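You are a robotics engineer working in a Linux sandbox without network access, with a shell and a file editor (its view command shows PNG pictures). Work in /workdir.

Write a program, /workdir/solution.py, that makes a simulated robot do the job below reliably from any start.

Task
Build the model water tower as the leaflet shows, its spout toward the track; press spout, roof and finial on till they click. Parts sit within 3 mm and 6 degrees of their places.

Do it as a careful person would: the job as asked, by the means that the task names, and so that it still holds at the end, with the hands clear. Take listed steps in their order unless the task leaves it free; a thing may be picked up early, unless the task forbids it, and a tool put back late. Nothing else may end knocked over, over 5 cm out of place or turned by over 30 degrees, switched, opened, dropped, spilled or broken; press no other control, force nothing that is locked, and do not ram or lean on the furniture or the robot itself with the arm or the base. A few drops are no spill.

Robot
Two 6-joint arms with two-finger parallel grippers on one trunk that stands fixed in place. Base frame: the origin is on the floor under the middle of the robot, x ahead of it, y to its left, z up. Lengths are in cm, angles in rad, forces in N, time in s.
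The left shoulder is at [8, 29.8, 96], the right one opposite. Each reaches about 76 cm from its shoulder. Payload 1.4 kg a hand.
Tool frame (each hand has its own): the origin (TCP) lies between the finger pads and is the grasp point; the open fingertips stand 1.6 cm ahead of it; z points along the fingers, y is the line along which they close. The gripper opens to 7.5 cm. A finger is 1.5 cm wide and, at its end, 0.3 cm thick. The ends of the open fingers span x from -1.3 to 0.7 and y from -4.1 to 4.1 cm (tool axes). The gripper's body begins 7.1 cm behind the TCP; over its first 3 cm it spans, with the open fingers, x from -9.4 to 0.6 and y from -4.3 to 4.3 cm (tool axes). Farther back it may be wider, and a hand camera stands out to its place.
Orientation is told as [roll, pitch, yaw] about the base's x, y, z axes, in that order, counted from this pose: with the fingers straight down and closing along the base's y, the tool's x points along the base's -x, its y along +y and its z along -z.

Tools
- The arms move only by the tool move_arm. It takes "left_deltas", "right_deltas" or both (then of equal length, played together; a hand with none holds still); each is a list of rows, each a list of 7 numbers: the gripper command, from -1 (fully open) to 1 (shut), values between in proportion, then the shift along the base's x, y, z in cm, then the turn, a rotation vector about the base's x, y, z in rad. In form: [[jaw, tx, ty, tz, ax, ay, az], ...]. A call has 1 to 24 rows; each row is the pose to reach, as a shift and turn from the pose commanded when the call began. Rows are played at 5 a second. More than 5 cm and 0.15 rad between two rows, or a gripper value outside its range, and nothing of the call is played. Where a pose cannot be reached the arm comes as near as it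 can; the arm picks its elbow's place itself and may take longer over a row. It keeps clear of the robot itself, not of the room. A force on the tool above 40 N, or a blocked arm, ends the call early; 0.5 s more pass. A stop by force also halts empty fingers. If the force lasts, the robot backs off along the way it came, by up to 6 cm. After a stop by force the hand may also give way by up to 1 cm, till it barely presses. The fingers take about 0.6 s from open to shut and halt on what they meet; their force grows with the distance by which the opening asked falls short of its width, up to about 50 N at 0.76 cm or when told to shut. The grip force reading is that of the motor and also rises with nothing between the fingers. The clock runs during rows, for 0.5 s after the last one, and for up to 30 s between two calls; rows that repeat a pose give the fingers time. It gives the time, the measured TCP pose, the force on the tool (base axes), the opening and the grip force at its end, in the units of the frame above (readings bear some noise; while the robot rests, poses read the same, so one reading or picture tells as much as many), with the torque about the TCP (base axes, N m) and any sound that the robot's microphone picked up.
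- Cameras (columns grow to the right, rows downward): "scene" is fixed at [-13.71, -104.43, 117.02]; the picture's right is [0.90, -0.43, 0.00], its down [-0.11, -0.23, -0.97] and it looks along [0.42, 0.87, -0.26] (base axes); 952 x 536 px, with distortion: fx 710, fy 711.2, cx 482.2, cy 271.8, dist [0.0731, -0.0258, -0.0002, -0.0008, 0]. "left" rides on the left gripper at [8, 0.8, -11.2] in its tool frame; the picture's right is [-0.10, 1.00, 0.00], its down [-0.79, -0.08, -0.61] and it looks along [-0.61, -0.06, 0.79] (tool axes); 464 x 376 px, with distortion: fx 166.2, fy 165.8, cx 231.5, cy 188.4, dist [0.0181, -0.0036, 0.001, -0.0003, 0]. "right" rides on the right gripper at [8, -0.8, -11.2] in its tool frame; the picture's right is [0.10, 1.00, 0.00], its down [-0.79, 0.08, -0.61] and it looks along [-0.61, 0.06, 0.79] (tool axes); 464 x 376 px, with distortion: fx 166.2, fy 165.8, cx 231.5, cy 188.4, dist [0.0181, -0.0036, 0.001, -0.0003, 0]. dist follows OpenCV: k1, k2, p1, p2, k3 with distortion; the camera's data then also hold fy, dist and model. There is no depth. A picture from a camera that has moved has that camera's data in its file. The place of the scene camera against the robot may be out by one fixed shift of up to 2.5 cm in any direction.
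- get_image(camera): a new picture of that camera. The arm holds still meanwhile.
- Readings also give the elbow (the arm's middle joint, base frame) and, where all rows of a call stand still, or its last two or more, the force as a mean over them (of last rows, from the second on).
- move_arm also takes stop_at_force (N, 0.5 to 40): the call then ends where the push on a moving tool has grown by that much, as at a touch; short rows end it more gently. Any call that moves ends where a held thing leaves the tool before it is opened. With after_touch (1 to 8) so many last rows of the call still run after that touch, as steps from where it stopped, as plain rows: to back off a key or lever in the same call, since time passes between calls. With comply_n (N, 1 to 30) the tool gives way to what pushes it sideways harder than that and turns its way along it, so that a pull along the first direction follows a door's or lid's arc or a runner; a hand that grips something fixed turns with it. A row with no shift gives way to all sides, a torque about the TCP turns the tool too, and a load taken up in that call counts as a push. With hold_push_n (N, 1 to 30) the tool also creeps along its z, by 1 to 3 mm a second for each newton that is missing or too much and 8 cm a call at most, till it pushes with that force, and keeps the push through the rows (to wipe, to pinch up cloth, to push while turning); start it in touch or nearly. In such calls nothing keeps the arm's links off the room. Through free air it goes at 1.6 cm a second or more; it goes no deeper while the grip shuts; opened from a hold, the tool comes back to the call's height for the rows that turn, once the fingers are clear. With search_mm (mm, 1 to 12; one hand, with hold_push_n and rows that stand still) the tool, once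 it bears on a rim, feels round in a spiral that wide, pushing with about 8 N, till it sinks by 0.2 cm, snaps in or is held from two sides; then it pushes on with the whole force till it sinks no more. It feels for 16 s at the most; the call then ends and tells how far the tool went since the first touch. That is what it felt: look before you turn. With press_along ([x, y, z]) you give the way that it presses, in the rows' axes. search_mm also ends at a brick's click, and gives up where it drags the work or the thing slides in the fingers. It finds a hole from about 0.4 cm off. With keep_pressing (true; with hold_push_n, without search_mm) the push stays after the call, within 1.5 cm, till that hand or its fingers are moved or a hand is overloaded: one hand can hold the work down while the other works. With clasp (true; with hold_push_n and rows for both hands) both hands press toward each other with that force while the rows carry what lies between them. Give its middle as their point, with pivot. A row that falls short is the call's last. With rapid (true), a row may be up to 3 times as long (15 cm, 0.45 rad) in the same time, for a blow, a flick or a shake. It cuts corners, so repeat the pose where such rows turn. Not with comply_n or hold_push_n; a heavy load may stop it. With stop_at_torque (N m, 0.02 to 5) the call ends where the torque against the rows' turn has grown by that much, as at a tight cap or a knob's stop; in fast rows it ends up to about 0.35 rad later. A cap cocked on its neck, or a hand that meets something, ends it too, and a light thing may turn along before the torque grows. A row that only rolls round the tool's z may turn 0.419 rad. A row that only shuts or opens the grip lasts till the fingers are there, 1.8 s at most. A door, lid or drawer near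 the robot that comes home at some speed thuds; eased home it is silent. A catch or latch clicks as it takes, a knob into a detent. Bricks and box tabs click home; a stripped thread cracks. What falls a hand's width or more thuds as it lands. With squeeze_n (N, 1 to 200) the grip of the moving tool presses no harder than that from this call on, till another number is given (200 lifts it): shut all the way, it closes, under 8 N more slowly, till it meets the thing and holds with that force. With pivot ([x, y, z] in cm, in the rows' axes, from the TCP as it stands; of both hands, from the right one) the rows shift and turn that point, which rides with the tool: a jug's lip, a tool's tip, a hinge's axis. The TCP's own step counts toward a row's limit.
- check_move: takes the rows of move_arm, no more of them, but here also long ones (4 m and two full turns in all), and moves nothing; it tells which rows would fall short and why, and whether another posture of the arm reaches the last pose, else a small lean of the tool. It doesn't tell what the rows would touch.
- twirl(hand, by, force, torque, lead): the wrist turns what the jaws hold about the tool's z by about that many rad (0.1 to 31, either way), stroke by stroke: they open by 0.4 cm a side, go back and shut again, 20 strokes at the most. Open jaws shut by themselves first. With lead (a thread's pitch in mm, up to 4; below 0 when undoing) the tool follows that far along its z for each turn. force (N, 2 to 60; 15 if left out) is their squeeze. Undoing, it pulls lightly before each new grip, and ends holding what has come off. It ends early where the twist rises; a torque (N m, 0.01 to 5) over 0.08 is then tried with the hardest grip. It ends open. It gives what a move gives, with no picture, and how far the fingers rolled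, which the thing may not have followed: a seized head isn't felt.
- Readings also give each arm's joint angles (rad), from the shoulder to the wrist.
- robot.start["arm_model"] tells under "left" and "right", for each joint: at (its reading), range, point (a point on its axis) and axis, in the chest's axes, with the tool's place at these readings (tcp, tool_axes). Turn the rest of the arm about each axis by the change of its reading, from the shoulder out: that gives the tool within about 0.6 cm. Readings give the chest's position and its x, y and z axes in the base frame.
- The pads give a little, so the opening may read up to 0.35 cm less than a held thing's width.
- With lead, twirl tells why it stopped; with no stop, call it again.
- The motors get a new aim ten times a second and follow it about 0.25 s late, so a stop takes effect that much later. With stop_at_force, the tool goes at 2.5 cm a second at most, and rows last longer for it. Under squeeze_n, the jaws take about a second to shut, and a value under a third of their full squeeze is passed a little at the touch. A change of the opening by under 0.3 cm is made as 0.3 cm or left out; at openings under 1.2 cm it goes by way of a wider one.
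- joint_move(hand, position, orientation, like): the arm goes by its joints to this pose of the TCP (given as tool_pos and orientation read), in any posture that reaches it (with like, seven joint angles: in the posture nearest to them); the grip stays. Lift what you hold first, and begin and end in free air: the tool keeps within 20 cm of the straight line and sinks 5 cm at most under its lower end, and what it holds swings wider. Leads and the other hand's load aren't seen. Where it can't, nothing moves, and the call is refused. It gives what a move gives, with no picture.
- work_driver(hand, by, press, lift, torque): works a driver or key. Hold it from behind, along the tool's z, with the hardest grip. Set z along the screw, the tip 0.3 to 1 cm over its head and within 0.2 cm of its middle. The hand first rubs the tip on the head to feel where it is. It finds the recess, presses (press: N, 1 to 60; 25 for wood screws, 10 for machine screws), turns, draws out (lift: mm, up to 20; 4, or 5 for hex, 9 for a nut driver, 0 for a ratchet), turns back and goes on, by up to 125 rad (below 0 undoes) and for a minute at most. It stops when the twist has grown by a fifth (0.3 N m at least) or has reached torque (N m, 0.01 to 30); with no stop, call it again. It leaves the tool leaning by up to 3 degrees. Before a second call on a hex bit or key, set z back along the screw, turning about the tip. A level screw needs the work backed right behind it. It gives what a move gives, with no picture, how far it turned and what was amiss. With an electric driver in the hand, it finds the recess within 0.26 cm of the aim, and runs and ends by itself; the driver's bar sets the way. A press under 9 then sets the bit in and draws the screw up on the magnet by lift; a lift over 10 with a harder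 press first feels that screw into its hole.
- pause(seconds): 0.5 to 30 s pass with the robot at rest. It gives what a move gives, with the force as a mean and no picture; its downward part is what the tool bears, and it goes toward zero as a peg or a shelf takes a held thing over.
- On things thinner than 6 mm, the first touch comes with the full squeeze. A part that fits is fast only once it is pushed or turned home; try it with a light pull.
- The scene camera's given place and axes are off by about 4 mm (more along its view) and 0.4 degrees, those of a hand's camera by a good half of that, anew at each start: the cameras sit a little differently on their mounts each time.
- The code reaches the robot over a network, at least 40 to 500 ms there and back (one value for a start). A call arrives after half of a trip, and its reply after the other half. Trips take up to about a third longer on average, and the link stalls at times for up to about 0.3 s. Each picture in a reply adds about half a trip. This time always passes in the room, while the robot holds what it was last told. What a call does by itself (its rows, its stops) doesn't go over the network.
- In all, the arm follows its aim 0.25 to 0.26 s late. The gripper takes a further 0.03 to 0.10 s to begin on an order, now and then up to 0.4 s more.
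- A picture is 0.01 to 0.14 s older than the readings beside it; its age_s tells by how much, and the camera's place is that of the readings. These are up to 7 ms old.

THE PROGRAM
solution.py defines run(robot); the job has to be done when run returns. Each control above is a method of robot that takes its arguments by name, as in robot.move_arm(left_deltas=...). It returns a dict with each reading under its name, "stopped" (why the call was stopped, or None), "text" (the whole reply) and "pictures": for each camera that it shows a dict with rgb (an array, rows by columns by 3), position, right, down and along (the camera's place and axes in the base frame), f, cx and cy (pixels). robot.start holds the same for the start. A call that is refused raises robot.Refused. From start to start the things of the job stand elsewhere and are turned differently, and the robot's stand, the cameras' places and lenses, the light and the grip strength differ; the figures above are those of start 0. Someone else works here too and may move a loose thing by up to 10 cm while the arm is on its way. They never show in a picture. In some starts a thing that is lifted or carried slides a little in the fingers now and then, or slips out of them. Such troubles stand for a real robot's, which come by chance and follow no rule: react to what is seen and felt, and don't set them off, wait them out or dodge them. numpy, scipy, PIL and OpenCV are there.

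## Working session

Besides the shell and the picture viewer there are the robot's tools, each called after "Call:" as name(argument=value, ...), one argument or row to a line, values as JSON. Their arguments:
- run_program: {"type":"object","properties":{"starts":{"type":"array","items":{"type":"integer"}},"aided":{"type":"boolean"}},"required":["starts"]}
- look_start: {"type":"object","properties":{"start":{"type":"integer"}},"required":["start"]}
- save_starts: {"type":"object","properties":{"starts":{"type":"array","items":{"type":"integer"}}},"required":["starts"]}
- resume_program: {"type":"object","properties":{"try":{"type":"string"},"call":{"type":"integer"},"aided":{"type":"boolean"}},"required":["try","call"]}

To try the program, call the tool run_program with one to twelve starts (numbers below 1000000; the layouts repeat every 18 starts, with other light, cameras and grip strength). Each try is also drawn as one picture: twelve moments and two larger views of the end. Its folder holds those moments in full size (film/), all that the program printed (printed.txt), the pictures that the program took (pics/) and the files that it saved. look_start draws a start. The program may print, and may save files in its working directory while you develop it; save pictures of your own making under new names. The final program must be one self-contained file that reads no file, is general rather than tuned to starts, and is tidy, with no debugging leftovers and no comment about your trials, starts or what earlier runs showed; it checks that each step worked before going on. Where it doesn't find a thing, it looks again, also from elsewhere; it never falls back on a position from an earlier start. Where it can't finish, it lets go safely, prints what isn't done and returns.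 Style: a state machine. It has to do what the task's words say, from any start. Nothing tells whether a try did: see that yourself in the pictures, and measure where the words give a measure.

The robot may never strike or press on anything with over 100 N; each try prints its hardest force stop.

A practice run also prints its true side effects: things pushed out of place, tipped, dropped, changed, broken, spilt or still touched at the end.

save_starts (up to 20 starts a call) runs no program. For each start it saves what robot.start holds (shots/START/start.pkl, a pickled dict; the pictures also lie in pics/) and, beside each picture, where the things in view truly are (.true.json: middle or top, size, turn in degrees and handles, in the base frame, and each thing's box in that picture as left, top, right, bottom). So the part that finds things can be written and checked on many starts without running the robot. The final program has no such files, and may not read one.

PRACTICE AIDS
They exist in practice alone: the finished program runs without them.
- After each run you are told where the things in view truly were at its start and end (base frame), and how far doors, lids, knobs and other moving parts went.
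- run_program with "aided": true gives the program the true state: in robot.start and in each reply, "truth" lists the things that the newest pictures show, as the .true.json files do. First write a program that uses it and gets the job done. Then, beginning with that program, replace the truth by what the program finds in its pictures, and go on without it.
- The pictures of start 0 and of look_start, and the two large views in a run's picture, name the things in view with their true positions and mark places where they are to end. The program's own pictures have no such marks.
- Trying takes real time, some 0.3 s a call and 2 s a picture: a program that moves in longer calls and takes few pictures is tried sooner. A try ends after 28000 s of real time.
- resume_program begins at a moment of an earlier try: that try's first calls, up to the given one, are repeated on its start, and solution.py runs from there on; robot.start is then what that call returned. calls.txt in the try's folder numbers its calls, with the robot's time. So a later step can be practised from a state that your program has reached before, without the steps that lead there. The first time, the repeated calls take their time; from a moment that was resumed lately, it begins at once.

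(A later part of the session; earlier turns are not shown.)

```bash
cd /workdir; cat src/c_view.py src/d_parts.py
```

```text
from b_shape import *

# ----------------------------------------------------------------------------
# Pictures, and the fit of a shape's edges to them
# ----------------------------------------------------------------------------
TABLE_Z = 72.0
TABLE_GREY = np.array([150.0, 150.0, 150.0])


def lookup(image, uv, how=cv2.INTER_LINEAR):
    flat = uv.reshape(-1, 2).astype(np.float32)
    grid = np.pad(flat, ((0, -len(flat) % 256 or 256), (0, 0))).reshape(-1, 256, 2)
    out = cv2.remap(image, grid, None, how, borderMode=cv2.BORDER_REPLICATE)
    return out.reshape((-1,) + image.shape[2:])[:len(flat)].reshape(uv.shape[:-1] + image.shape[2:])


class View:
    """One picture with its lens. T is the camera's pose; its axes are right, down and along."""

    def __init__(self, picture):
        self.rgb = np.asarray(picture["rgb"], np.float32)[..., :3]
        self.size = np.array(self.rgb.shape[1::-1])
        self.focal = np.array([picture["f"], picture.get("fy", picture["f"])], float)
        self.middle = np.array([picture["cx"], picture["cy"]], float) - 0.45
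        self.dist = np.array(picture.get("dist", np.zeros(5)), float)
        u, _, vt = np.linalg.svd(np.column_stack([picture[k] for k in ("right", "down", "along")]))
        self.T = pose(u @ vt, picture["position"])
        self.smooth = cv2.GaussianBlur(self.rgb, (0, 0), 0.5)
        self.du = cv2.Scharr(self.smooth, -1, 1, 0) / 32
        self.dv = cv2.Scharr(self.smooth, -1, 0, 1) / 32
        self.grain = max(0.35, 1.1 * float(np.median(np.abs(self.du.mean(2)))))

    def bend(self, xy):
        k1, k2, p1, p2, k3 = self.dist
        x, y = xy[..., 0], xy[..., 1]
        r2 = np.minimum(x * x + y * y, 5.0)
        k = 1 + r2 * (k1 + r2 * (k2 + r2 * k3))
        return np.stack([x * k + 2 * p1 * x * y + p2 * (r2 + 2 * x * x),
                         y * k + 2 * p2 * x * y + p1 * (r2 + 2 * y * y)], -1)

    def project(self, points):
        c = (points - self.T[:3, 3]) @ self.T[:3, :3]
        depth = np.maximum(c[..., 2:], 0.05)
        return self.bend(np.clip(c[..., :2] / depth, -9, 9)) * self.focal + self.middle

    def rays(self, uv):
        goal = (np.asarray(uv, float) - self.middle) / self.focal
        xy = goal.copy()
        for _ in range(4):
            xy += goal - self.bend(xy)
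        return unit(np.concatenate([xy, np.ones(xy.shape[:-1] + (1,))], -1)) @ self.T[:3, :3].T

    def on_level(self, uv, z):
        rays = self.rays(uv)
        return self.T[:3, 3] + rays * ((z - self.T[2, 3]) / np.minimum(rays[..., 2:], -1e-3))

    def inside(self, uv, border=3):
        return ((uv > border) & (uv < self.size - 1 - border)).all(-1)

    def pixel_rates(self, points, normals):
        """How many pixels each point's picture moves along its 2-D normal for a shift of 1 cm."""
        uv = self.project(points)
        return np.stack([((self.project(points + 0.01 * a) - uv) * normals).sum(-1) for a in (X, Y, Z)], -1) / 0.01


def cast_scene(scene, eye, rays):
    """The first hit of each ray among (shape, pose) pairs, the table or the walls."""
    down = rays[:, 2] < -0.25
    depth = np.where(down, (TABLE_Z - 0.6 - eye[2]) / np.minimum(rays[:, 2], -0.25), 500.0)
    colour = np.where(down[:, None], TABLE_GREY, np.nan)
    normal = np.tile(Z, (len(rays), 1))
    for shape, T in scene:
        d, c, n = shape.cast(T, eye, rays)
        first = d < depth
        depth[first], colour[first], normal[first] = d[first], c[first], n[first]
    return depth, colour, normal


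def shaded(colour, normal):
    return colour * (0.62 + 0.38 * np.maximum(normal[:, 2:], -0.4))


class Edges:
    """The edges of a shape that a view should show, with the step in colour expected across each."""

    def __init__(self, view, shape, T, scene=(), blockers=()):
        eye = view.T[:3, 3]
        local, tangents, weights = shape.outline(apply(inv(T), eye))
        points = apply(T, local)
        uv = view.project(points)
        along = (view.project(points + 0.02 * tangents @ T[:3, :3].T) - uv) / 0.02
        reach = np.linalg.norm(points - eye, axis=1)
        spacing = np.linalg.norm(along, axis=1)
        keep = view.inside(uv) & (spacing > 0.2 * view.focal[0] / reach) & (reach > 2.5)
        rays = unit(points - eye)
        slack = 0.06 + 0.004 * reach
        keep[keep] = shape.cast(T, eye, rays[keep])[0] > (reach - slack)[keep]
        self.possible = float((weights * np.minimum(1, spacing * shape.step / 2.5))[keep].sum())
        for other, at in scene:
            keep[keep] = other.cast(at, eye, rays[keep])[0] > (reach - slack - 0.1)[keep]
        for other, at, grow in blockers:
            keep[keep] = other.cast(at, eye, rays[keep], grow)[0] > (reach - slack - 1.6 * grow)[keep]
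        normals = unit(along[keep] @ [[0, 1], [-1, 0]])
        everything = [(shape, T)] + list(scene) + [b[:2] for b in blockers]
        sides = np.vstack([uv[keep] + 0.7 * normals, uv[keep] - 0.7 * normals])
        depth, colour, facing = cast_scene(everything, eye, view.rays(sides))
        n = len(normals)
        lit = shaded(colour, facing)
        step, level = lit[:n] - lit[n:], (lit[:n] + lit[n:]).mean(1) / 2
        same = (colour[:n] == colour[n:]).all(1)
        crease = (facing[:n] * facing[n:]).sum(1) < 0.8
        real = ~same | crease | (np.abs(depth[:n] - depth[n:]) > 1.0)
        strength = np.nan_to_num(np.linalg.norm(step, axis=1) / (1.73 * level))
        self.sure = np.clip((strength - 0.2) / 0.25, 0, 1)[real] * np.where(same, 0.8, 1.0)[real]
        self.step = unit(np.nan_to_num(step))[real]
        hue = np.nan_to_num(unit(colour[:n]) - unit(colour[n:]))[real]
        self.hue = unit(hue) * np.clip(np.linalg.norm(hue, axis=1, keepdims=True) / 0.12 - 0.3, 0, 1)
        self.local, self.uv, self.normals = local[keep][real], uv[keep][real], normals[real]
        self.weights = ((weights * np.minimum(1, spacing * shape.step / 2.5))[keep] * np.where(same, 0.4, 1.0))[real]
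        self.view, self.shape = view, shape

    def response(self, uv):
        """How much the picture looks like each edge at the pixels uv (edge by candidate by 2), in grey levels."""
        view, n = self.view, self.normals[:, None]
        du, dv = lookup(view.du, uv, cv2.INTER_CUBIC), lookup(view.dv, uv, cv2.INTER_CUBIC)
        across = du * n[..., :1] + dv * n[..., 1:]
        askew = np.linalg.norm(dv * n[..., :1] - du * n[..., 1:], axis=-1)
        size = np.linalg.norm(across, axis=-1)
        signed = (across * self.step[:, None]).sum(-1)
        tone = unit(lookup(view.smooth, uv))
        tint = ((across - tone * (across * tone).sum(-1, keepdims=True)) * self.hue[:, None]).sum(-1)
        sure = self.sure[:, None]
        value = sure * np.maximum(signed, 0.15 * size) + (1 - sure) * size + 1.5 * tint
        return np.maximum(value, 0) * size ** 2 / (size ** 2 + 2 * askew ** 2 + 1e-6) / 1.73

    def profiles(self, T, span):
        """Along each edge's normal: the offsets, the response there, and the offsets' rates for a nudge of T."""
        points = apply(T, self.local)
        uv = self.view.project(points)
        offsets = np.arange(-span, span + 0.01, 0.5)
        where = uv[:, None] + offsets[:, None] * self.normals[:, None]
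        response = self.response(where) * self.view.inside(where, 1)
        rates = self.view.pixel_rates(points, self.normals)
        return offsets, response, np.hstack([rates, np.cross(points - T[:3, 3], rates)])

    def peaks(self, offsets, response):
        """The response's summits: their offsets (to a fraction of a pixel) and how clear each is (0 to 1)."""
        left, mid, right = response[:, :-2], response[:, 1:-1], response[:, 2:]
        top = (mid >= left) & (mid > right)
        fine = offsets[1:-1] + 0.25 * (left - right) / np.minimum(left + right - 2 * mid, -1e-6) * top
        clear = mid ** 2 / (mid ** 2 + (3.0 * self.view.grain + 1.0) ** 2)
        return fine, top * clear * np.sqrt(mid / (response.max(1, keepdims=True) + 1e-6)) ** 0.5


def search_pose(edges, T, cov, rng, tries=1500):
    """The pose within the spread cov whose edges agree best with the picture, by sampling and narrowing."""
    root = np.linalg.cholesky(cov + 1e-12 * np.eye(6))
    rates = edges.profiles(T, 1)[2] @ root
    spread = float(np.percentile(np.linalg.norm(rates, axis=1), 80))
    if spread < 0.7:
        return T
    offsets, response, _ = edges.profiles(T, min(30, math.ceil(3 * spread + 2)))
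    clear = edges.peaks(offsets, response)[1].astype(np.float32)
    pick = rng.permutation(len(clear))[:250]
    clear, rates, weights = clear[pick], rates[pick], edges.weights[pick] / edges.weights[pick].sum()
    rows, best = np.arange(len(pick))[:, None], rng.normal(size=(tries, 6)) * 1.2
    best[0] = 0
    width = max(0.7, spread / 4)
    while True:
        reach = int(4 * width) + 1
        kernel = np.exp(-0.5 * (np.arange(-reach, reach + 1) / (2 * width)) ** 2)
        padded = np.pad(clear, ((0, 0), (reach, reach)))
        table = np.max([k * padded[:, i:i + clear.shape[1]] for i, k in enumerate(kernel)], axis=0)
        table = np.pad(table - table.mean(1, keepdims=True), ((0, 0), (1, 1)))
        step = np.linalg.cholesky(np.linalg.inv(np.eye(6) * 2 + (rates.T * weights) @ rates * 3 / width ** 2))
        for _ in range(3):
            index = np.clip(np.rint((rates @ best.T - offsets[0]) * 2).astype(int), 0, table.shape[1] - 1)
            score = weights @ table[rows, index] - 0.004 * (best ** 2).sum(1)
            elite = best[np.argsort(-score)[:tries // 12]]
            best = np.vstack([elite] + [elite + rng.normal(size=elite.shape) @ step.T for _ in range(7)])
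        if width <= 0.7:
            return nudged(T, root @ best[0])
        width = max(0.7, width / 1.8)


class Fit:
    """A shape's pose fitted to one view, starting from the pose prior with the spread cov.

    info and pull give the picture's own evidence about a nudge d of T: 0.5 d' info d - pull' d is its cost.
    match is the share of the visible edges that were found, seen the share of the edges that nothing hides.
    """

    def __init__(self, view, shape, prior, cov, scene, blockers, rng, start=None):
        self.T, self.match, self.seen, self.count = prior if start is None else start, 0.0, 0.0, 0.0
        edges = Edges(view, shape, self.T, scene, blockers)
        if len(edges.uv) < 8:
            return
        if start is None:
            self.T = search_pose(edges, prior, cov, rng)
        hold = np.linalg.inv(cov + 1e-12 * np.eye(6))
        for widths in ((1.5, 1.0), (0.8, 0.6, 0.5, 0.5)):
            if np.abs(view.project(apply(self.T, edges.local)) - edges.uv).max() > 0.7:
                edges = Edges(view, shape, self.T, scene, blockers)
            if len(edges.uv) < 8:
                return
            offsets, response, rates = edges.profiles(self.T, 4)
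            fine, clear = edges.peaks(offsets, response)
            rows, d, away = np.arange(len(fine)), np.zeros(6), gap(prior, self.T)
            for width in np.repeat(widths, 2):
                trust = clear / (1 + ((fine - (rates @ d)[:, None]) / width) ** 2 / 2) ** 2
                chosen = trust.argmax(1)
                found, w = fine[rows, chosen], trust[rows, chosen] * edges.weights / 0.4 ** 2
                self.info = (rates.T * w) @ rates
                d = np.linalg.solve(self.info + hold, rates.T @ (w * found) - hold @ away)
            self.T, self.miss = nudged(self.T, d), found - rates @ d
        self.pull = rates.T @ (w * self.miss)
        self.edges, self.trust = edges, trust[rows, chosen]
        self.count = float(edges.weights.sum())
        self.match = float(edges.weights @ self.trust) / self.count
        self.seen = self.count / max(edges.possible, 1e-6)
        self.surprise = float(gap(prior, self.T) @ hold @ gap(prior, self.T))
from c_view import *
from functools import lru_cache

# ----------------------------------------------------------------------------
# The kit. A part's frame has its origin under its middle and z up as it is built in;
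# the footing's lies on its top under the tower, with the track toward -y.
# ----------------------------------------------------------------------------
CONCRETE, SHADOW, BALLAST = (205, 195, 170), (55, 52, 45), (140, 125, 105)
BOARD, PINE, BROWN = (200, 150, 95), (240, 205, 145), (80, 52, 42)
CREAM, DECK, RED = (235, 225, 180), (165, 135, 100), (165, 65, 55)
SLATE, WHITE, BLACK, STEEL = (110, 112, 120), (245, 240, 230), (48, 46, 48), (205, 205, 205)


def at(x=0.0, y=0.0, z=0.0, yaw=0.0):
    return pose(rot(Z * yaw), [x, y, z])


def footing_shape():
    s = Shape(0.3).box(15.0, (-9.8, 6.2), (-1.97, 0), CONCRETE)
    s.pocket(0, -7.62, 0, 14.9, 4.24, BALLAST, 0).line(np.array([-7.4, -5.5, 0]), np.array([7.4, -5.5, 0]))
    for y, wide, long in ((-2.1, 5.26, 0.86), (2.1, 5.26, 0.86), (0, 2.06, 2.06), (3.7, 2.06, 0.86)):
        s.pocket(0, y, 0, wide, long, SHADOW)
    return s.done()


def trestle_rack_shape():
    s = Shape(0.6).box(19.0, 22.0, (0, 0.6), BOARD)
    return s.box((-8.5, -0.5), 18.0, (0.6, 1.6), PINE).box((3, 8), (3, 7), (0.6, 1.6), PINE).done()


def tank_rack_shape():
    s = Shape(0.6).box(19.0, 22.0, (0, 0.6), BOARD)
    for y in (-8.5, -3.0):
        s.box((-7.8, -3.2), (y - 0.3, y + 0.3), (0.6, 1.6), PINE)
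    return s.lathe([(0.25, 0.6), (0.25, 1.5)], STEEL, at(1.9, -3.9), 0).done()


def leaflet_shape():
    sheet = [[x, y, z] for x in (-21, 21) for y, z in ((0, 0.15), (0.25, 0), (17.0, 26.5), (17.25, 26.35))]
    return Shape(1.0).solid(np.array(sheet), WHITE).done()


def casing_shape():
    return Shape(0.25).box(2.0, 2.0, (0, 6.9), CREAM).done()


def bent_shape():
    s = Shape(0.25).box(5.2, 0.8, (0, 1.25), BROWN).box(5.2, 0.8, (6.33, 6.93), BROWN)
    s.box(0.54, 0.8, (1.25, 6.33), BROWN)
    for side in (-1, 1):
        s.box((2.1 * side - 0.27, 2.1 * side + 0.27), 0.8, (1.25, 6.33), BROWN)
        s.lathe([(0.19, 6.93), (0.19, 7.55)], BROWN, at(2.0 * side))
        s.rod([2.1 * side, 0, 1.25], [-2.1 * side, 0, 6.4], 0.1, BROWN, 0)
    return s.done()


def platform_shape():
    s = Shape(0.25).box(5.8, (-4.6, 3.1), (0, 0.78), DECK).lathe([(0.5, 0.78), (0.5, 1.5)], DECK)
    s.box(0.44, (-4.12, -3.68), (0.78, 1.65), BLACK)
    for x, y in ((-2, -2.1), (-2, 2.1), (2, -2.1), (2, 2.1)):
        s.bore(x, y, 0.78, 0.25, SHADOW)
    return s.done()


def spout_shape():
    s = Shape(0.2).box(1.15, 1.15, (0, 3.0), BLACK)
    s.rod([0, -0.5, 1.31], [0, -3.09, 2.95], 0.16, STEEL, 0.5)
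    return s.rod([0, -3.09, 2.95], [0, -3.5, 2.5], 0.16, STEEL, 0.5).done()


def tank_shape():
    return Shape(0.25).lathe([(2.8, 0), (2.8, 4.96)], RED).bore(0, 0, 4.96, 2.49, (80, 32, 28)).done()


def roof_shape():
    s = Shape(0.25).lathe([(2.4, 0), (2.4, 0.7)], SLATE).lathe([(2.95, 0.7), (2.95, 1.48), (0.35, 3.04)], SLATE)
    return s.lathe([(0.3, 3.04), (0.3, 3.5)], SLATE).done()


def finial_shape():
    s = Shape(0.15).lathe([(0.65, 0), (0.65, 1.22)], WHITE)
    return s.lathe([(0.23, 1.22), (0.44, 1.8), (0.05, 2.36)], WHITE, rims=False).done()


def ladder_shape():
    s = Shape(0.3).box(2.0, 0.8, (0, 1.0), STEEL)
    for side in (-1, 1):
        s.box((0.72 * side - 0.125, 0.72 * side + 0.125), 0.3, (1.0, 12.8), STEEL)
    return s.done()


def resting_poses(shape, twins):
    """The poses in which a shape can lie on level ground with its middle over the origin,
    each with the tilt that it takes to tip it over; the steadiest first."""
    hull, middle = ConvexHull(shape.vertices), shape.skin(shape.radius / 10).mean(0)
    found = []
    for plane in hull.equations:
        down = plane[:3]
        if all(max(twin[:3, :3] @ down @ -T[2, :3] for twin in twins) < 0.985 for T, _ in found):
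            R = turn_onto(down, -Z)
            points = (shape.vertices - middle) @ R.T
            height = -points[:, 2].min()
            foot = ConvexHull(points[points[:, 2] < 0.02 - height, :2])
            margin = math.atan2(-foot.equations[:, 2].max(), height)
            if margin > 0.04:
                found.append((pose(R, height * Z - R @ middle), margin))
    return sorted(found, key=lambda rest: -rest[1])


class Part:
    """A kind of thing: its shape, the turns about z that leave it the same, and where it can be pinched.

    A pinch is a point, the axis along which the fingers close (None: any level one), the width there and a cost.
    """

    def __init__(self, name, shape, folds=1, pinches=()):
        self.name, self.shape, self.pinches = name, shape, pinches
        self.round = folds > 4
        self.twins = [at(yaw=2 * np.pi * i / folds) for i in range(folds)]
        if pinches:
            self.skin = shape.skin(min(0.6, shape.radius / 4))
            self.rests = resting_poses(shape, self.twins)


ROUND = 24
FOOTING = Part("footing", footing_shape())
TRESTLE_RACK = Part("trestle rack", trestle_rack_shape())
TANK_RACK = Part("tank rack", tank_rack_shape())
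LEAFLET = Part("leaflet", leaflet_shape())
CASING = Part("frost casing", casing_shape(), 4,
              [((0, 0, z), axis, 2.0, cost) for z, cost in ((5.7, 0), (3.9, 0.5)) for axis in (X, Y)])
BENT = Part("bent", bent_shape(), 2, [((0, 0, 6.6), X, 5.2, 0), ((0, 0, 6.45), Y, 0.8, 0.3), ((0, 0, 4.0), X, 4.74, 0.6)])
PLATFORM = Part("platform", platform_shape(), 1,
                [((0, y, 0.5), X, 5.8, cost) for y, cost in ((-0.6, 0), (0.9, 0.3), (-2.0, 0.3))]
                + [((0, 0, 1.25), rot(Z * turn) @ X, 1.0, 1.0) for turn in np.arange(6) * np.pi / 6])
SPOUT = Part("spout", spout_shape(), 1, [((0, 0, 2.3), X, 1.15, 0), ((0, 0, 2.55), Y, 1.15, 0.3), ((0, 0, 1.5), Z, 3.0, 0.5)])
TANK = Part("tank", tank_shape(), ROUND, [((0, 0, 3.8), None, 5.6, 0)])
ROOF = Part("roof", roof_shape(), ROUND, [((0, 0, 1.15), None, 5.9, 0)])
FINIAL = Part("finial", finial_shape(), ROUND, [((0, 0, 0.8), None, 1.3, 0)])
LADDER = Part("ladder", ladder_shape(), 2, [((0, 0, z), X, 1.7, cost) for z, cost in ((12.2, 0), (9.0, 0.1), (5.0, 0.3))]
              + [((0.6, 0, z), Y, 0.3, 1.0) for z in (12.2, 9.5, 5.0)])

# ----------------------------------------------------------------------------
# The gripper, in the tool's frame
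# ----------------------------------------------------------------------------
OPEN = 7.5
GRIPPER_GREY = (52, 52, 55)
FINGER_SECTIONS = [(1.51, -0.56, 0.0, 0.26), (-1.14, -2.78, 0.04, 0.735), (-2.85, -4.65, 0.15, 1.45),
                   (-4.6, -9.3, 0.3, 3.2), (-6.0, -9.3, 0.3, 3.2)]  # z, back x, inner y, outer y


def add_finger(shape, side, width):
    cuts = [np.array([[x, side * (width / 2 + y), z] for y in (inner, outer) for x in (0.62, back)])
            for z, back, inner, outer in FINGER_SECTIONS]
    for a, b in zip(cuts, cuts[1:]):
        shape.solid(np.vstack([a, b]), GRIPPER_GREY, 0)
    for a, b in zip(cuts[:2], cuts[1:3]):
        shape.line(a[1], b[1])
        shape.line(a[2], b[2])
    shape.line(cuts[0][0], cuts[0][1])
    shape.line(cuts[0][0], cuts[0][2])
    return shape


def add_palm(shape):
    shape.box((-9.4, 0.7), 8.8, (-8.2, -4.7), GRIPPER_GREY, 0)
    return shape.lathe([(2.8, -20), (2.8, -8.2)], GRIPPER_GREY, at(-4.4), 0)


def add_camera(shape):
    return shape.box((-2, 8), 1.6, (-12.2, -11.2), GRIPPER_GREY, 0).box((7.6, 9.9), 3.2, (-12.9, -10.6), GRIPPER_GREY, 0)


@lru_cache(maxsize=200)
def hand_shape(width, camera=False):
    shape = add_palm(add_finger(add_finger(Shape(0.25), 1, width), -1, width))
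    return (add_camera(shape) if camera else shape).done()


def hand_skin():
    """Points on the shut gripper, the side (-1, 0, 1) that each moves to as it opens, and a radius for each."""
    finger = add_finger(Shape(1), 1, 0).done()
    fine, coarse = finger.skin(0.45), finger.skin(1.5)
    one = np.vstack([fine[fine[:, 2] > -1.5], coarse[coarse[:, 2] <= -1.5]])
    palm = add_camera(add_palm(Shape(1))).done().skin(2.2)
    points = np.vstack([one, one * [1, -1, 1], palm])
    sides = np.repeat([1, -1, 0], [len(one), len(one), len(palm)])
    return points, sides, np.interp(-points[:, 2], [-1.5, 1.5, 5, 10], [0.05, 0.1, 0.4, 0.6])


HAND_POINTS, HAND_SIDES, HAND_RADII = hand_skin()
```

```bash
cd /workdir; cat src/e_world.py src/f_move.py
```

```text
from d_parts import *


class Trouble(Exception):
    """A step did not go as planned; the state machine decides what comes next."""


# ----------------------------------------------------------------------------
# An arm: its readings, its commands, and where it truly is
# ----------------------------------------------------------------------------
OFFSETS, BASE, PLAY, MOUNT = (slice(i, i + 6) for i in range(0, 24, 6))
JOINT_PLAY = np.array([0.0022, 0.0015, 0.0015, 0.002, 0.003, 0.003])


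class Arm:
    """The readings come from the motors. error holds the estimate of what lies between them and the truth:
    joint offsets, a nudge of the arm's foot, the joints' play since the last move, and a nudge of the camera."""

    def __init__(self, robot, name, first):
        start = robot.start
        self.robot, self.name, self.slot = robot, name, np.arange(first, first + 24)
        self.side = 1 if name == "left" else -1
        chest = pose(np.array(start["chest axes"]).T, start["chest position"])
        self.kin = Kinematics(start["arm_model"][name], chest)
        self.foot = pose(None, self.kin.points[0])
        self.error = np.zeros(24)
        self.load, self.opening = None, OPEN
        self.sent = pose(from_rpy(start[name + "_orientation"]), start[name + "_tool_pos"])
        self.mount = inv(self.sent) @ View(start["pictures"][name]).T
        self.take(start)

    def take(self, reply):
        reading = {key[len(self.name) + 1:]: value for key, value in reply.items() if key.startswith(self.name)}
        self.width, self.force = reading["grip_width"], np.array(reading["force"])
        self.q = np.array(reading["joint angles"])[REAL_JOINTS]
        self.reads(pose(from_rpy(reading["orientation"]), reading["tool_pos"]))

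    def reads(self, T):
        q = self.kin.inverse(T)
        self.read, self.q = T, self.q if np.isnan(q).any() else q
        self.refresh()

    def refresh(self):
        self.base = nudged(self.foot, self.error[BASE]) @ inv(self.foot)
        self.tool = self.chain(self.q + self.error[PLAY])[2]
        self.camera = self.tool @ nudged(self.mount, self.error[MOUNT])

    def chain(self, q):
        """The true places of the joints' points and axes and of the tool when the joints read q."""
        points, axes, T = self.kin.chain(q + self.error[OFFSETS])
        return apply(self.base, points), axes @ self.base[:3, :3].T, self.base @ T

    def joints(self, T, slack=0.0):
        """What the joints must read for the tool to be truly at T; None where that leaves less slack."""
        q = self.kin.inverse(inv(self.base) @ T) - self.error[OFFSETS]
        return q if self.kin.slack(q) >= slack else None

    def slack(self, T):
        return self.kin.slack(self.kin.inverse(inv(self.base) @ T) - self.error[OFFSETS])

    def rates(self, point):
        """How the errors nudge a frame at point that rides on the tool."""
        points, axes, _ = self.chain(self.q)
        joints = np.vstack([np.cross(axes, point - points).T, axes.T])
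        return np.hstack([joints, carry(point - self.foot[:3, 3]), joints, np.zeros((6, 6))])

    def play(self, poses, **options):
        """Sends poses (as the motors should read them) as rows; gives the last reply."""
        jaw = float(np.clip(1 - 2 * self.opening / OPEN, -1, 1))
        for i in range(0, len(poses), 24):
            rows = [[jaw] + gap(self.sent, T).tolist() for T in poses[i:i + 24]]
            reply = self.robot.move_arm(**{self.name + "_deltas": rows}, **options)
            self.take(reply)
            self.sent = poses[i:i + 24][-1]
            if reply["stopped"] or "hold_push_n" in options:
                self.sent = self.read
                break
        return reply

    def photograph(self):
        picture = self.robot.get_image(camera=self.name)["pictures"][self.name]
        view = View(picture)
        self.reads(view.T @ inv(self.mount))
        view.arm, view.q, view.width, view.T = self, self.q, self.width, self.camera
        return view


# ----------------------------------------------------------------------------
# The world: one Kalman filter over both arms' errors and all bodies' poses
# ----------------------------------------------------------------------------
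SLID = spread([0.3, 0.3, 0.01], [0.001, 0.001, 0.04])
BUMPED = spread([0.5, 0.5, 0.2], [0.08, 0.08, 0.12])
SLIPPED = spread([0.3, 0.08, 0.3], [0.03, 0.15, 0.03])
ROCKED = spread(0.08, 0.03)


class Body:
    """One thing. T is its pose in the room, or in the tool's frame while an arm holds it; None until it is found.
    base is the body that it is plugged into, and with which it moves."""

    def __init__(self, part, first):
        self.part, self.shape, self.name = part, part.shape, part.name
        self.slot = np.arange(first, first + 6)
        self.T, self.holder, self.base = None, None, None

    @property
    def pose(self):
        return self.holder.tool @ self.T if self.holder else self.T

    @property
    def centre(self):
        return apply(self.pose, self.shape.centre)

    @property
    def leeway(self):
        """How it may have moved, if it is not seen where it was."""
        return SLIPPED if self.holder else ROCKED if self.base else BUMPED if self.part.pinches else SLID


class World:
    def __init__(self, robot):
        self.rng = np.random.default_rng(0)
        self.arms = [Arm(robot, "left", 0), Arm(robot, "right", 24)]
        kit = [FOOTING, TRESTLE_RACK, TANK_RACK, LEAFLET, CASING, BENT, BENT, PLATFORM, SPOUT, TANK, ROOF, FINIAL,
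               LADDER]
        self.bodies = [Body(part, 48 + 6 * i) for i, part in enumerate(kit)]
        self.cov = np.zeros((48 + 6 * len(kit),) * 2)
        for arm in self.arms:
            sigma = np.r_[0.015, 0.015, 0.02, 0.05, 0.04, 0.04, [1.2] * 3, [0.003] * 3, JOINT_PLAY,
                          [0.22] * 3, [0.003] * 3]
            self.cov[arm.slot, arm.slot] = sigma ** 2
            self.correct(self.tool_rates(arm, arm.tool[:3, 3]), np.diag([2.5] * 3 + [0] * 3), np.zeros(6))

    def other(self, arm):
        return self.arms[arm is self.arms[0]]

    def known(self, but=()):
        return [body for body in self.bodies if body.T is not None and body not in but]

    # -- the filter
    def tool_rates(self, arm, point):
        H = np.zeros((6, len(self.cov)))
        H[:, arm.slot] = arm.rates(point)
        return H

    def camera_rates(self, arm, point):
        H = self.tool_rates(arm, point)
        H[:, arm.slot[MOUNT]] = carry(point - arm.camera[:3, 3]) @ turned(arm.tool[:3, :3])
        return H

    def body_rates(self, body, point):
        H = self.tool_rates(body.holder, point) if body.holder else np.zeros((6, len(self.cov)))
        H[:, body.slot] = carry(point - body.pose[:3, 3]) @ turned(body.holder.tool[:3, :3] if body.holder else np.eye(3))
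        return H

    def correct(self, H, info, pull):
        """Takes in evidence whose cost is 0.5 z' info z - pull' z, where z is H times the state's correction."""
        PH = self.cov @ H.T
        gain = PH @ np.linalg.inv(np.eye(6) + info @ H @ PH)
        change = gain @ pull
        self.cov -= gain @ info @ PH.T
        self.cov = (self.cov + self.cov.T) / 2
        for arm in self.arms:
            arm.error += change[arm.slot]
            arm.refresh()
        for body in self.known():
            body.T = nudged(body.T, change[body.slot])

    def rewrite(self, slot, H, noise):
        """The errors in slot become H times the state, plus noise."""
        rows = H @ self.cov
        corner = rows @ H.T + noise
        self.cov[slot, :], self.cov[:, slot] = rows, rows.T
        self.cov[np.ix_(slot, slot)] = corner

    def moved(self, arm, strain=1.0):
        """After a move the joints sit anew in their play, which a load on the tool widens."""
        arm.error[PLAY] = 0
        arm.refresh()
        self.rewrite(arm.slot[PLAY], np.zeros((6, len(self.cov))), np.diag(JOINT_PLAY * strain) ** 2)
        self.cov[arm.slot[OFFSETS], arm.slot[OFFSETS]] += 0.0003 ** 2

    def stack(self, body):
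        """The body with all that is plugged into it."""
        return [body] + [rider for other in self.known() if other.base is body for rider in self.stack(other)]

    def loosen(self, body, cov):
        """The body's stack may have moved by a nudge with this spread (about its middle, in its parent's axes)."""
        about = apply(body.T, body.shape.centre)
        G = np.zeros((len(self.cov), 6))
        for rider in self.stack(body):
            G[rider.slot] = carry(rider.T[:3, 3] - about)
            if rider.part.round:
                G[rider.slot[3:]] -= np.outer(rider.T[:3, 2], rider.T[:3, 2]) @ G[rider.slot[3:]]
        self.cov += G @ cov @ G.T

    def put(self, body, T, cov, holder=None):
        """Starts the body's estimate afresh."""
        if body.holder:
            body.holder.load = None
        body.T, body.holder, body.base = T, holder, None
        if holder:
            holder.load = body
        self.rewrite(body.slot, np.zeros((6, len(self.cov))), 0)
        self.loosen(body, cov)

    def let_go(self, body):
        self.rewrite(body.slot, self.body_rates(body, body.pose[:3, 3]), 0)
        body.T, body.holder.load, body.holder = body.pose, None, None

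    def tie(self, body, base, T, cov):
        """Takes in that the body lies at the pose T within the spread cov, as seen from base (None: the room)."""
        point = body.pose[:3, 3]
        H = self.body_rates(body, point) - (self.body_rates(base, point) if base else 0)
        info = np.linalg.inv(cov)
        self.correct(H, info, info @ gap(body.pose, T))

    def doubt(self, body, base, point):
        """The covariance of the body's nudge about point, as seen from base."""
        H = self.body_rates(body, point) - self.body_rates(base, point)
        return H @ self.cov @ H.T

    # -- pictures
    def hands(self, viewer):
        """The grippers as things that hide others: shape, pose, and how much to allow around them."""
        return [(hand_shape(round(arm.width, 1), arm is not viewer), arm.tool, 0.12 if arm is viewer else 0.3)
                for arm in self.arms]

    def scene(self, but=()):
        return [(body.shape, body.pose) for body in self.known(but)]

    def absorb(self, view, H, fit, prior):
        """Takes in a fit, less sharp than it claims: edges are found with a bias, which tells most in depth."""
        points = apply(fit.T, fit.edges.local)
        middle, uv = points.mean(0), view.project(points)
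        ray = middle - view.T[:3, 3]
        pixel, size = norm(ray) / view.focal[0], 2 * math.sqrt(uv.var(0).sum())
        floor = spread(0.09 * pixel, 0.25 / size)
        floor[:3, :3] += np.outer(ray, ray) * (0.3 / size) ** 2
        A = carry(fit.T[:3, 3] - middle)
        soften = np.linalg.inv(np.eye(6) + fit.info @ A @ floor @ A.T)
        self.correct(H, soften @ fit.info, soften @ (fit.pull + fit.info @ gap(prior, fit.T)))

    def measure_fingers(self, view):
        arm = view.arm
        H = self.tool_rates(arm, arm.tool[:3, 3]) - self.camera_rates(arm, arm.tool[:3, 3])
        view.T = arm.camera
        fit = Fit(view, hand_shape(arm.width), arm.tool, H @ self.cov @ H.T, [], [], self.rng)
        if fit.match > 0.7:
            self.absorb(view, H, fit, arm.tool)
        return fit.match > 0.7

    def measure(self, view, body):
        """Fits the body to the view and takes the fit in if it is good; where it is not, tries whether the body
        has moved within its leeway. Gives the fit; its good tells whether it was taken."""
        arm, T = view.arm, body.pose
        view.T = arm.camera
        H = self.body_rates(body, T[:3, 3]) - self.camera_rates(arm, T[:3, 3])
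        surroundings = self.scene([body]), self.hands(arm), self.rng
        pixel = norm(body.centre - view.T[:3, 3]) / view.focal[0]
        cov = H @ self.cov @ H.T + spread(0.25 * pixel, 0.25 * pixel / body.shape.radius)
        fit = Fit(view, body.shape, T, cov, *surroundings)
        fit.good = fit.count > 8 and fit.match > 0.42 and fit.surprise < 25
        if fit.count > 8 and (not fit.good or fit.match < 0.6):
            A = carry(T[:3, 3] - body.centre) @ turned(body.holder.tool[:3, :3] if body.holder else np.eye(3))
            wide = Fit(view, body.shape, T, cov + A @ body.leeway @ A.T, *surroundings)
            if wide.count > 10 and wide.match > max(0.5, fit.match + 0.12 * fit.good):
                self.loosen(body, body.leeway)
                fit, wide.good = wide, True
        if fit.good:
            self.absorb(view, H, fit, T)
        return fit

    def look(self, arm, focus=()):
        """A picture by the arm's camera, fitted to the landmarks and the bodies in focus; gives the latter's fits."""
        view = arm.photograph()
        landmarks = [body for body in self.bodies[:3] if body.T is not None]
        landmarks = sorted(landmarks, key=lambda body: norm(body.centre - view.T[:3, 3]))[:2]
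        fits = {body: self.measure(view, body) for body in dict.fromkeys(landmarks + list(focus)) if body.T is not None}
        return {body: fits[body] for body in focus if body in fits}
from e_world import *
from scipy.sparse.csgraph import dijkstra
from scipy.spatial.distance import cdist

# ----------------------------------------------------------------------------
# Keeping clear, and getting from one pose to another
# ----------------------------------------------------------------------------
ROBOT_PLATE = Shape(9).box((-20, 18.5), 84, (74, 85.5), BLACK, 0).done()
LINK_RADII = np.array([4.4] * 6 + [4.2] * 6 + [3.8, 3.6, 4.1, 3.5])


def link_spheres(points, axes, T, wrist_in_tool):
    """The middles of spheres that cover the upper arm, the forearm and the wrist."""
    shoulder, elbow, pitch = points[1:4]
    crook = elbow + 4.5 * np.cross(unit(pitch - elbow), axes[1])
    wrist = apply(T, wrist_in_tool)
    return np.vstack([np.linspace(shoulder, elbow, 6), np.linspace(crook, pitch, 6), wrist, (wrist + pitch) / 2,
                      wrist - 5.6 * axes[4], (wrist + pitch) / 2 - 4 * axes[4]])


class Room:
    """What one arm has to keep clear of. With partner, that includes the other arm where it now stands."""

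    def __init__(self, world, arm, but=(), partner=True):
        other = world.other(arm)
        self.arm, self.wall = arm, world.wall
        self.things = [(ROBOT_PLATE, np.eye(4))] + [(b.shape, b.pose) for b in world.known(but)
                                                    if not b.holder or (partner and b.holder is other)]
        self.spheres = np.zeros((0, 3))
        if partner:
            self.add_arm(other, other.q, other.width)

    def add_arm(self, other, q, width):
        points, axes, T = other.chain(q)
        self.spheres = link_spheres(points, axes, T, other.kin.wrist_in_tool)
        self.things.append((hand_shape(round(width, 1), True), T))
        return self

    def clearance(self, q, width, load=None):
        """The least distance of the arm at the joint readings q from anything; load is a part and its grip."""
        joints, axes, T = self.arm.chain(q)
        links = link_spheres(joints, axes, T, self.arm.kin.wrist_in_tool)
        local, radii = HAND_POINTS + np.outer(HAND_SIDES * width / 2, Y), HAND_RADII
        if load:
            local = np.vstack([local, apply(load[1], load[0].skin[::2])])
            radii = np.pad(radii, (0, len(local) - len(radii)), constant_values=0.1)
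        hand = apply(T, local)
        points, radii = np.vstack([hand, links[3:]]), np.r_[radii, LINK_RADII[3:]]
        least = min((points[:, 2] - radii).min() - TABLE_Z, self.wall - (points[:, 1] + radii).max())
        low, high = points.min(0) - 7, points.max(0) + 7
        for shape, place in self.things:
            middle = apply(place, shape.centre)
            if (middle + shape.radius > low).all() and (middle - shape.radius < high).all():
                least = min(least, (shape.distance(place, points) - radii).min())
        least = min(least, (cdist(hand[::3], links[:10]) - LINK_RADII[:10]).min() + 1)
        if len(self.spheres):
            least = min(least, (cdist(points, self.spheres) - radii[:, None] - LINK_RADII).min() - 0.5)
        return float(least)

    def path(self, start, goal, width, load, rng):
        """Joint readings from start to goal, between which straight runs of the joints keep clear; else None."""
        arm, weight = self.arm, np.array([40, 35, 30, 22, 18, 10])
        ends = np.array([start, goal])
        room = np.array([self.clearance(q, width, load) for q in ends])
        checked = {}

        def free(q):
            key = tuple(q.round(3))
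            if key not in checked:
                away = np.linalg.norm((ends - q) * weight, axis=1)
                need = min(2.2, (np.minimum(0.6 * room, room - 0.1) + 0.12 * away).min())
                checked[key] = self.clearance(q, width, load) >= need
            return checked[key]

        def open_way(a, b):
            n = math.ceil(norm((b - a) * weight) / 1.5) + 1
            return all(free(q) for q in np.linspace(a, b, n + 1)[1:-1][rng.permutation(n - 1)])

        nodes, shut = [start, goal], set()
        tools = [arm.chain(q)[2] for q in ends]
        for effort in (0, 30, 150):
            vias = [shifted(T, up * Z - back * T[:3, 2]) for T in tools
                    for up, back in ((4, 0), (0, 4), (0, 9), (9, 0), (6, 6), (16, 0), (14, 8))] if not effort else []
            for _ in range(effort):
                T = arm.chain(start + (goal - start) * rng.uniform(-0.1, 1.1, 6))[2]
                vias.append(nudged(T, rng.normal(size=6) * [6, 6, 6, 0.3, 0.3, 0.4] + [-4, 0, 10, 0, 0, 0]))
            nodes += [q for q in (arm.joints(T, 0.03) for T in vias) if q is not None and free(q)]
            cost = cdist(nodes * weight, nodes * weight) + 6
            for _ in range(200):
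                for i, j in shut:
                    cost[i, j] = cost[j, i] = 0
                before = dijkstra(cost, indices=0, return_predecessors=True)[1]
                if before[1] < 0:
                    break
                route = [1]
                while route[0]:
                    route.insert(0, before[route[0]])
                blocked = next(((i, j) for i, j in zip(route, route[1:]) if not open_way(nodes[i], nodes[j])), None)
                if blocked is None:
                    return [nodes[i] for i in route]
                shut.add(blocked)


def eased(at_share, fastest=4.0):
    """Poses along at_share(0..1), slow at both ends and with no step too long for a row."""
    n = 1
    while True:
        s = np.arange(n + 1) / n
        poses = [at_share(share) for share in 0.3 * s + 0.7 * s * s * (3 - 2 * s)]
        steps = np.array([gap(a, b) for a, b in zip(poses, poses[1:])])
        over = max(np.linalg.norm(steps[:, :3], axis=1).max() / fastest, np.linalg.norm(steps[:, 3:], axis=1).max() / 0.135)
        if over <= 1:
            return poses[1:]
        n = max(n + 1, int(n * over * 0.9))


class Mover(World):
    """The world with the moves that go through free air."""

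    def __init__(self, robot):
        super().__init__(robot)
        self.wall = max(47.0, self.arms[0].tool[1, 3] + 8)

    def send(self, arm, poses, **options):
        reply = arm.play(poses, **options)
        self.moved(arm)
        if reply["stopped"] and not options:
            raise Trouble("the %s arm was stopped: %s" % (arm.name, reply["stopped"]))
        return reply

    def command(self, arm, T):
        """The pose that the motors should read for the tool to be truly at T."""
        q = arm.joints(T, -0.02)
        if q is None:
            raise Trouble("the %s arm cannot reach there" % arm.name)
        return arm.kin.forward(q)

    def straight(self, arm, T, fastest=1.0):
        start, goal = arm.sent, self.command(arm, T)
        self.send(arm, eased(lambda s: between(start, goal, s), fastest))

    def set_jaws(self, arm, opening, **options):
        arm.opening = min(opening, OPEN)
        return self.send(arm, [arm.sent] * 3, **options)

    def load_of(self, arm):
        return (arm.load.part, arm.load.T) if arm.load else None

    def travel(self, arm, T, opening=None):
        """Takes the tool to T along a clear way; the other arm steps aside if it must."""
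        goal, load, other = arm.joints(T, -0.02), self.load_of(arm), self.other(arm)
        if goal is None:
            raise Trouble("the %s arm cannot reach there" % arm.name)
        width = max(arm.width, opening or 0)
        for last in (False, True):
            room = Room(self, arm)
            hemmed = room.clearance(goal, width, load) < min(1.0, Room(self, arm, partner=False).clearance(goal, width, load) - 0.01)
            route = None if hemmed and not last else room.path(arm.q, goal, width, load, self.rng)
            if route is not None or last or other.load:
                break
            self.park(other)
        if route is None:
            raise Trouble("no clear way for the %s arm" % arm.name)
        for a, b in zip(route, route[1:]):
            if b is route[-1] and opening is not None:
                arm.opening = min(opening, OPEN)
            self.send(arm, eased(lambda s: arm.kin.forward(a + (b - a) * s), 3.0 if load else 4.0))
        miss = gap(arm.read, arm.sent)
        if norm(miss[:3]) > 1.5 or norm(miss[3:]) > 0.06:
            arm.sent = arm.read
            raise Trouble("the %s arm fell short" % arm.name)

    def park(self, arm):
        T = pose(HAND_DOWN, [29, 31 * arm.side, 100])
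        if norm(gap(arm.tool, T)) > 2:
            self.travel(arm, T)

    # -- looking from the side
    def sight_lines(self, eye, bodies, point, hands):
        """The share of each body's edges near point that eye can see."""
        shares = []
        for body in bodies:
            points = apply(body.pose, body.shape.points)
            near = np.linalg.norm(points - point, axis=1)
            points = points[near < np.sort(near)[len(near) // 2] + 0.5]
            points = points[::len(points) // 40 + 1]
            rays, reach = unit(points - eye), np.linalg.norm(points - eye, axis=1)
            shown = body.shape.cast(body.pose, eye, rays)[0] > reach - 0.15
            free = shown.copy()
            for shape, T in self.scene([body]) + hands:
                free &= shape.cast(T, eye, rays, 0.1)[0] > reach - 0.3
            shares.append(free.sum() / max(shown.sum(), 1))
        return shares

    def viewpoint(self, arm, bodies, point, across=(), room=None):
        """A tool pose from which the arm's camera sees the bodies near point, from a direction unlike those across."""
        room = room or Room(self, arm)
        other, options = self.other(arm), []
        mount = nudged(arm.mount, arm.error[MOUNT])
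        for azimuth in np.arange(0, 2 * np.pi, np.pi / 10):
            for rise in (0.3, 0.55, 0.85):
                ray = -np.array([math.cos(azimuth) * math.cos(rise), math.sin(azimuth) * math.cos(rise), math.sin(rise)])
                novel = min([math.sin(min(angle(ray, a), 1.2)) for a in across] or [1])
                for reach in (16, 20, 25, 32):
                    for roll in np.arange(0, 2 * np.pi, np.pi / 4):
                        options.append((novel / reach * (1 - 0.2 * rise), ray, reach, roll))
        options.sort(key=lambda option: -option[0])
        best, best_score, tried = None, 0.0, set()
        for merit, ray, reach, roll in options:
            if merit <= best_score or len(tried) > 60:
                break
            R = rot(ray * roll) @ turn_onto(unit([0, -0.42, 1]), ray)
            T = pose(R, point - ray * reach) @ inv(mount)
            q = None if (tuple(ray), reach) in tried else arm.joints(T, 0.06)
            if q is None or room.clearance(q, OPEN) < 2.0:
                continue
            tried.add((tuple(ray), reach))
            hands = [(hand_shape(OPEN), T), (hand_shape(round(other.width, 1), True), other.tool)]
            score = merit * (0.05 + np.prod(self.sight_lines(point - ray * reach, bodies, point, hands)) ** (1 / len(bodies))) / 1.05
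            if score > best_score:
                best, best_score = T, score
        return best
```

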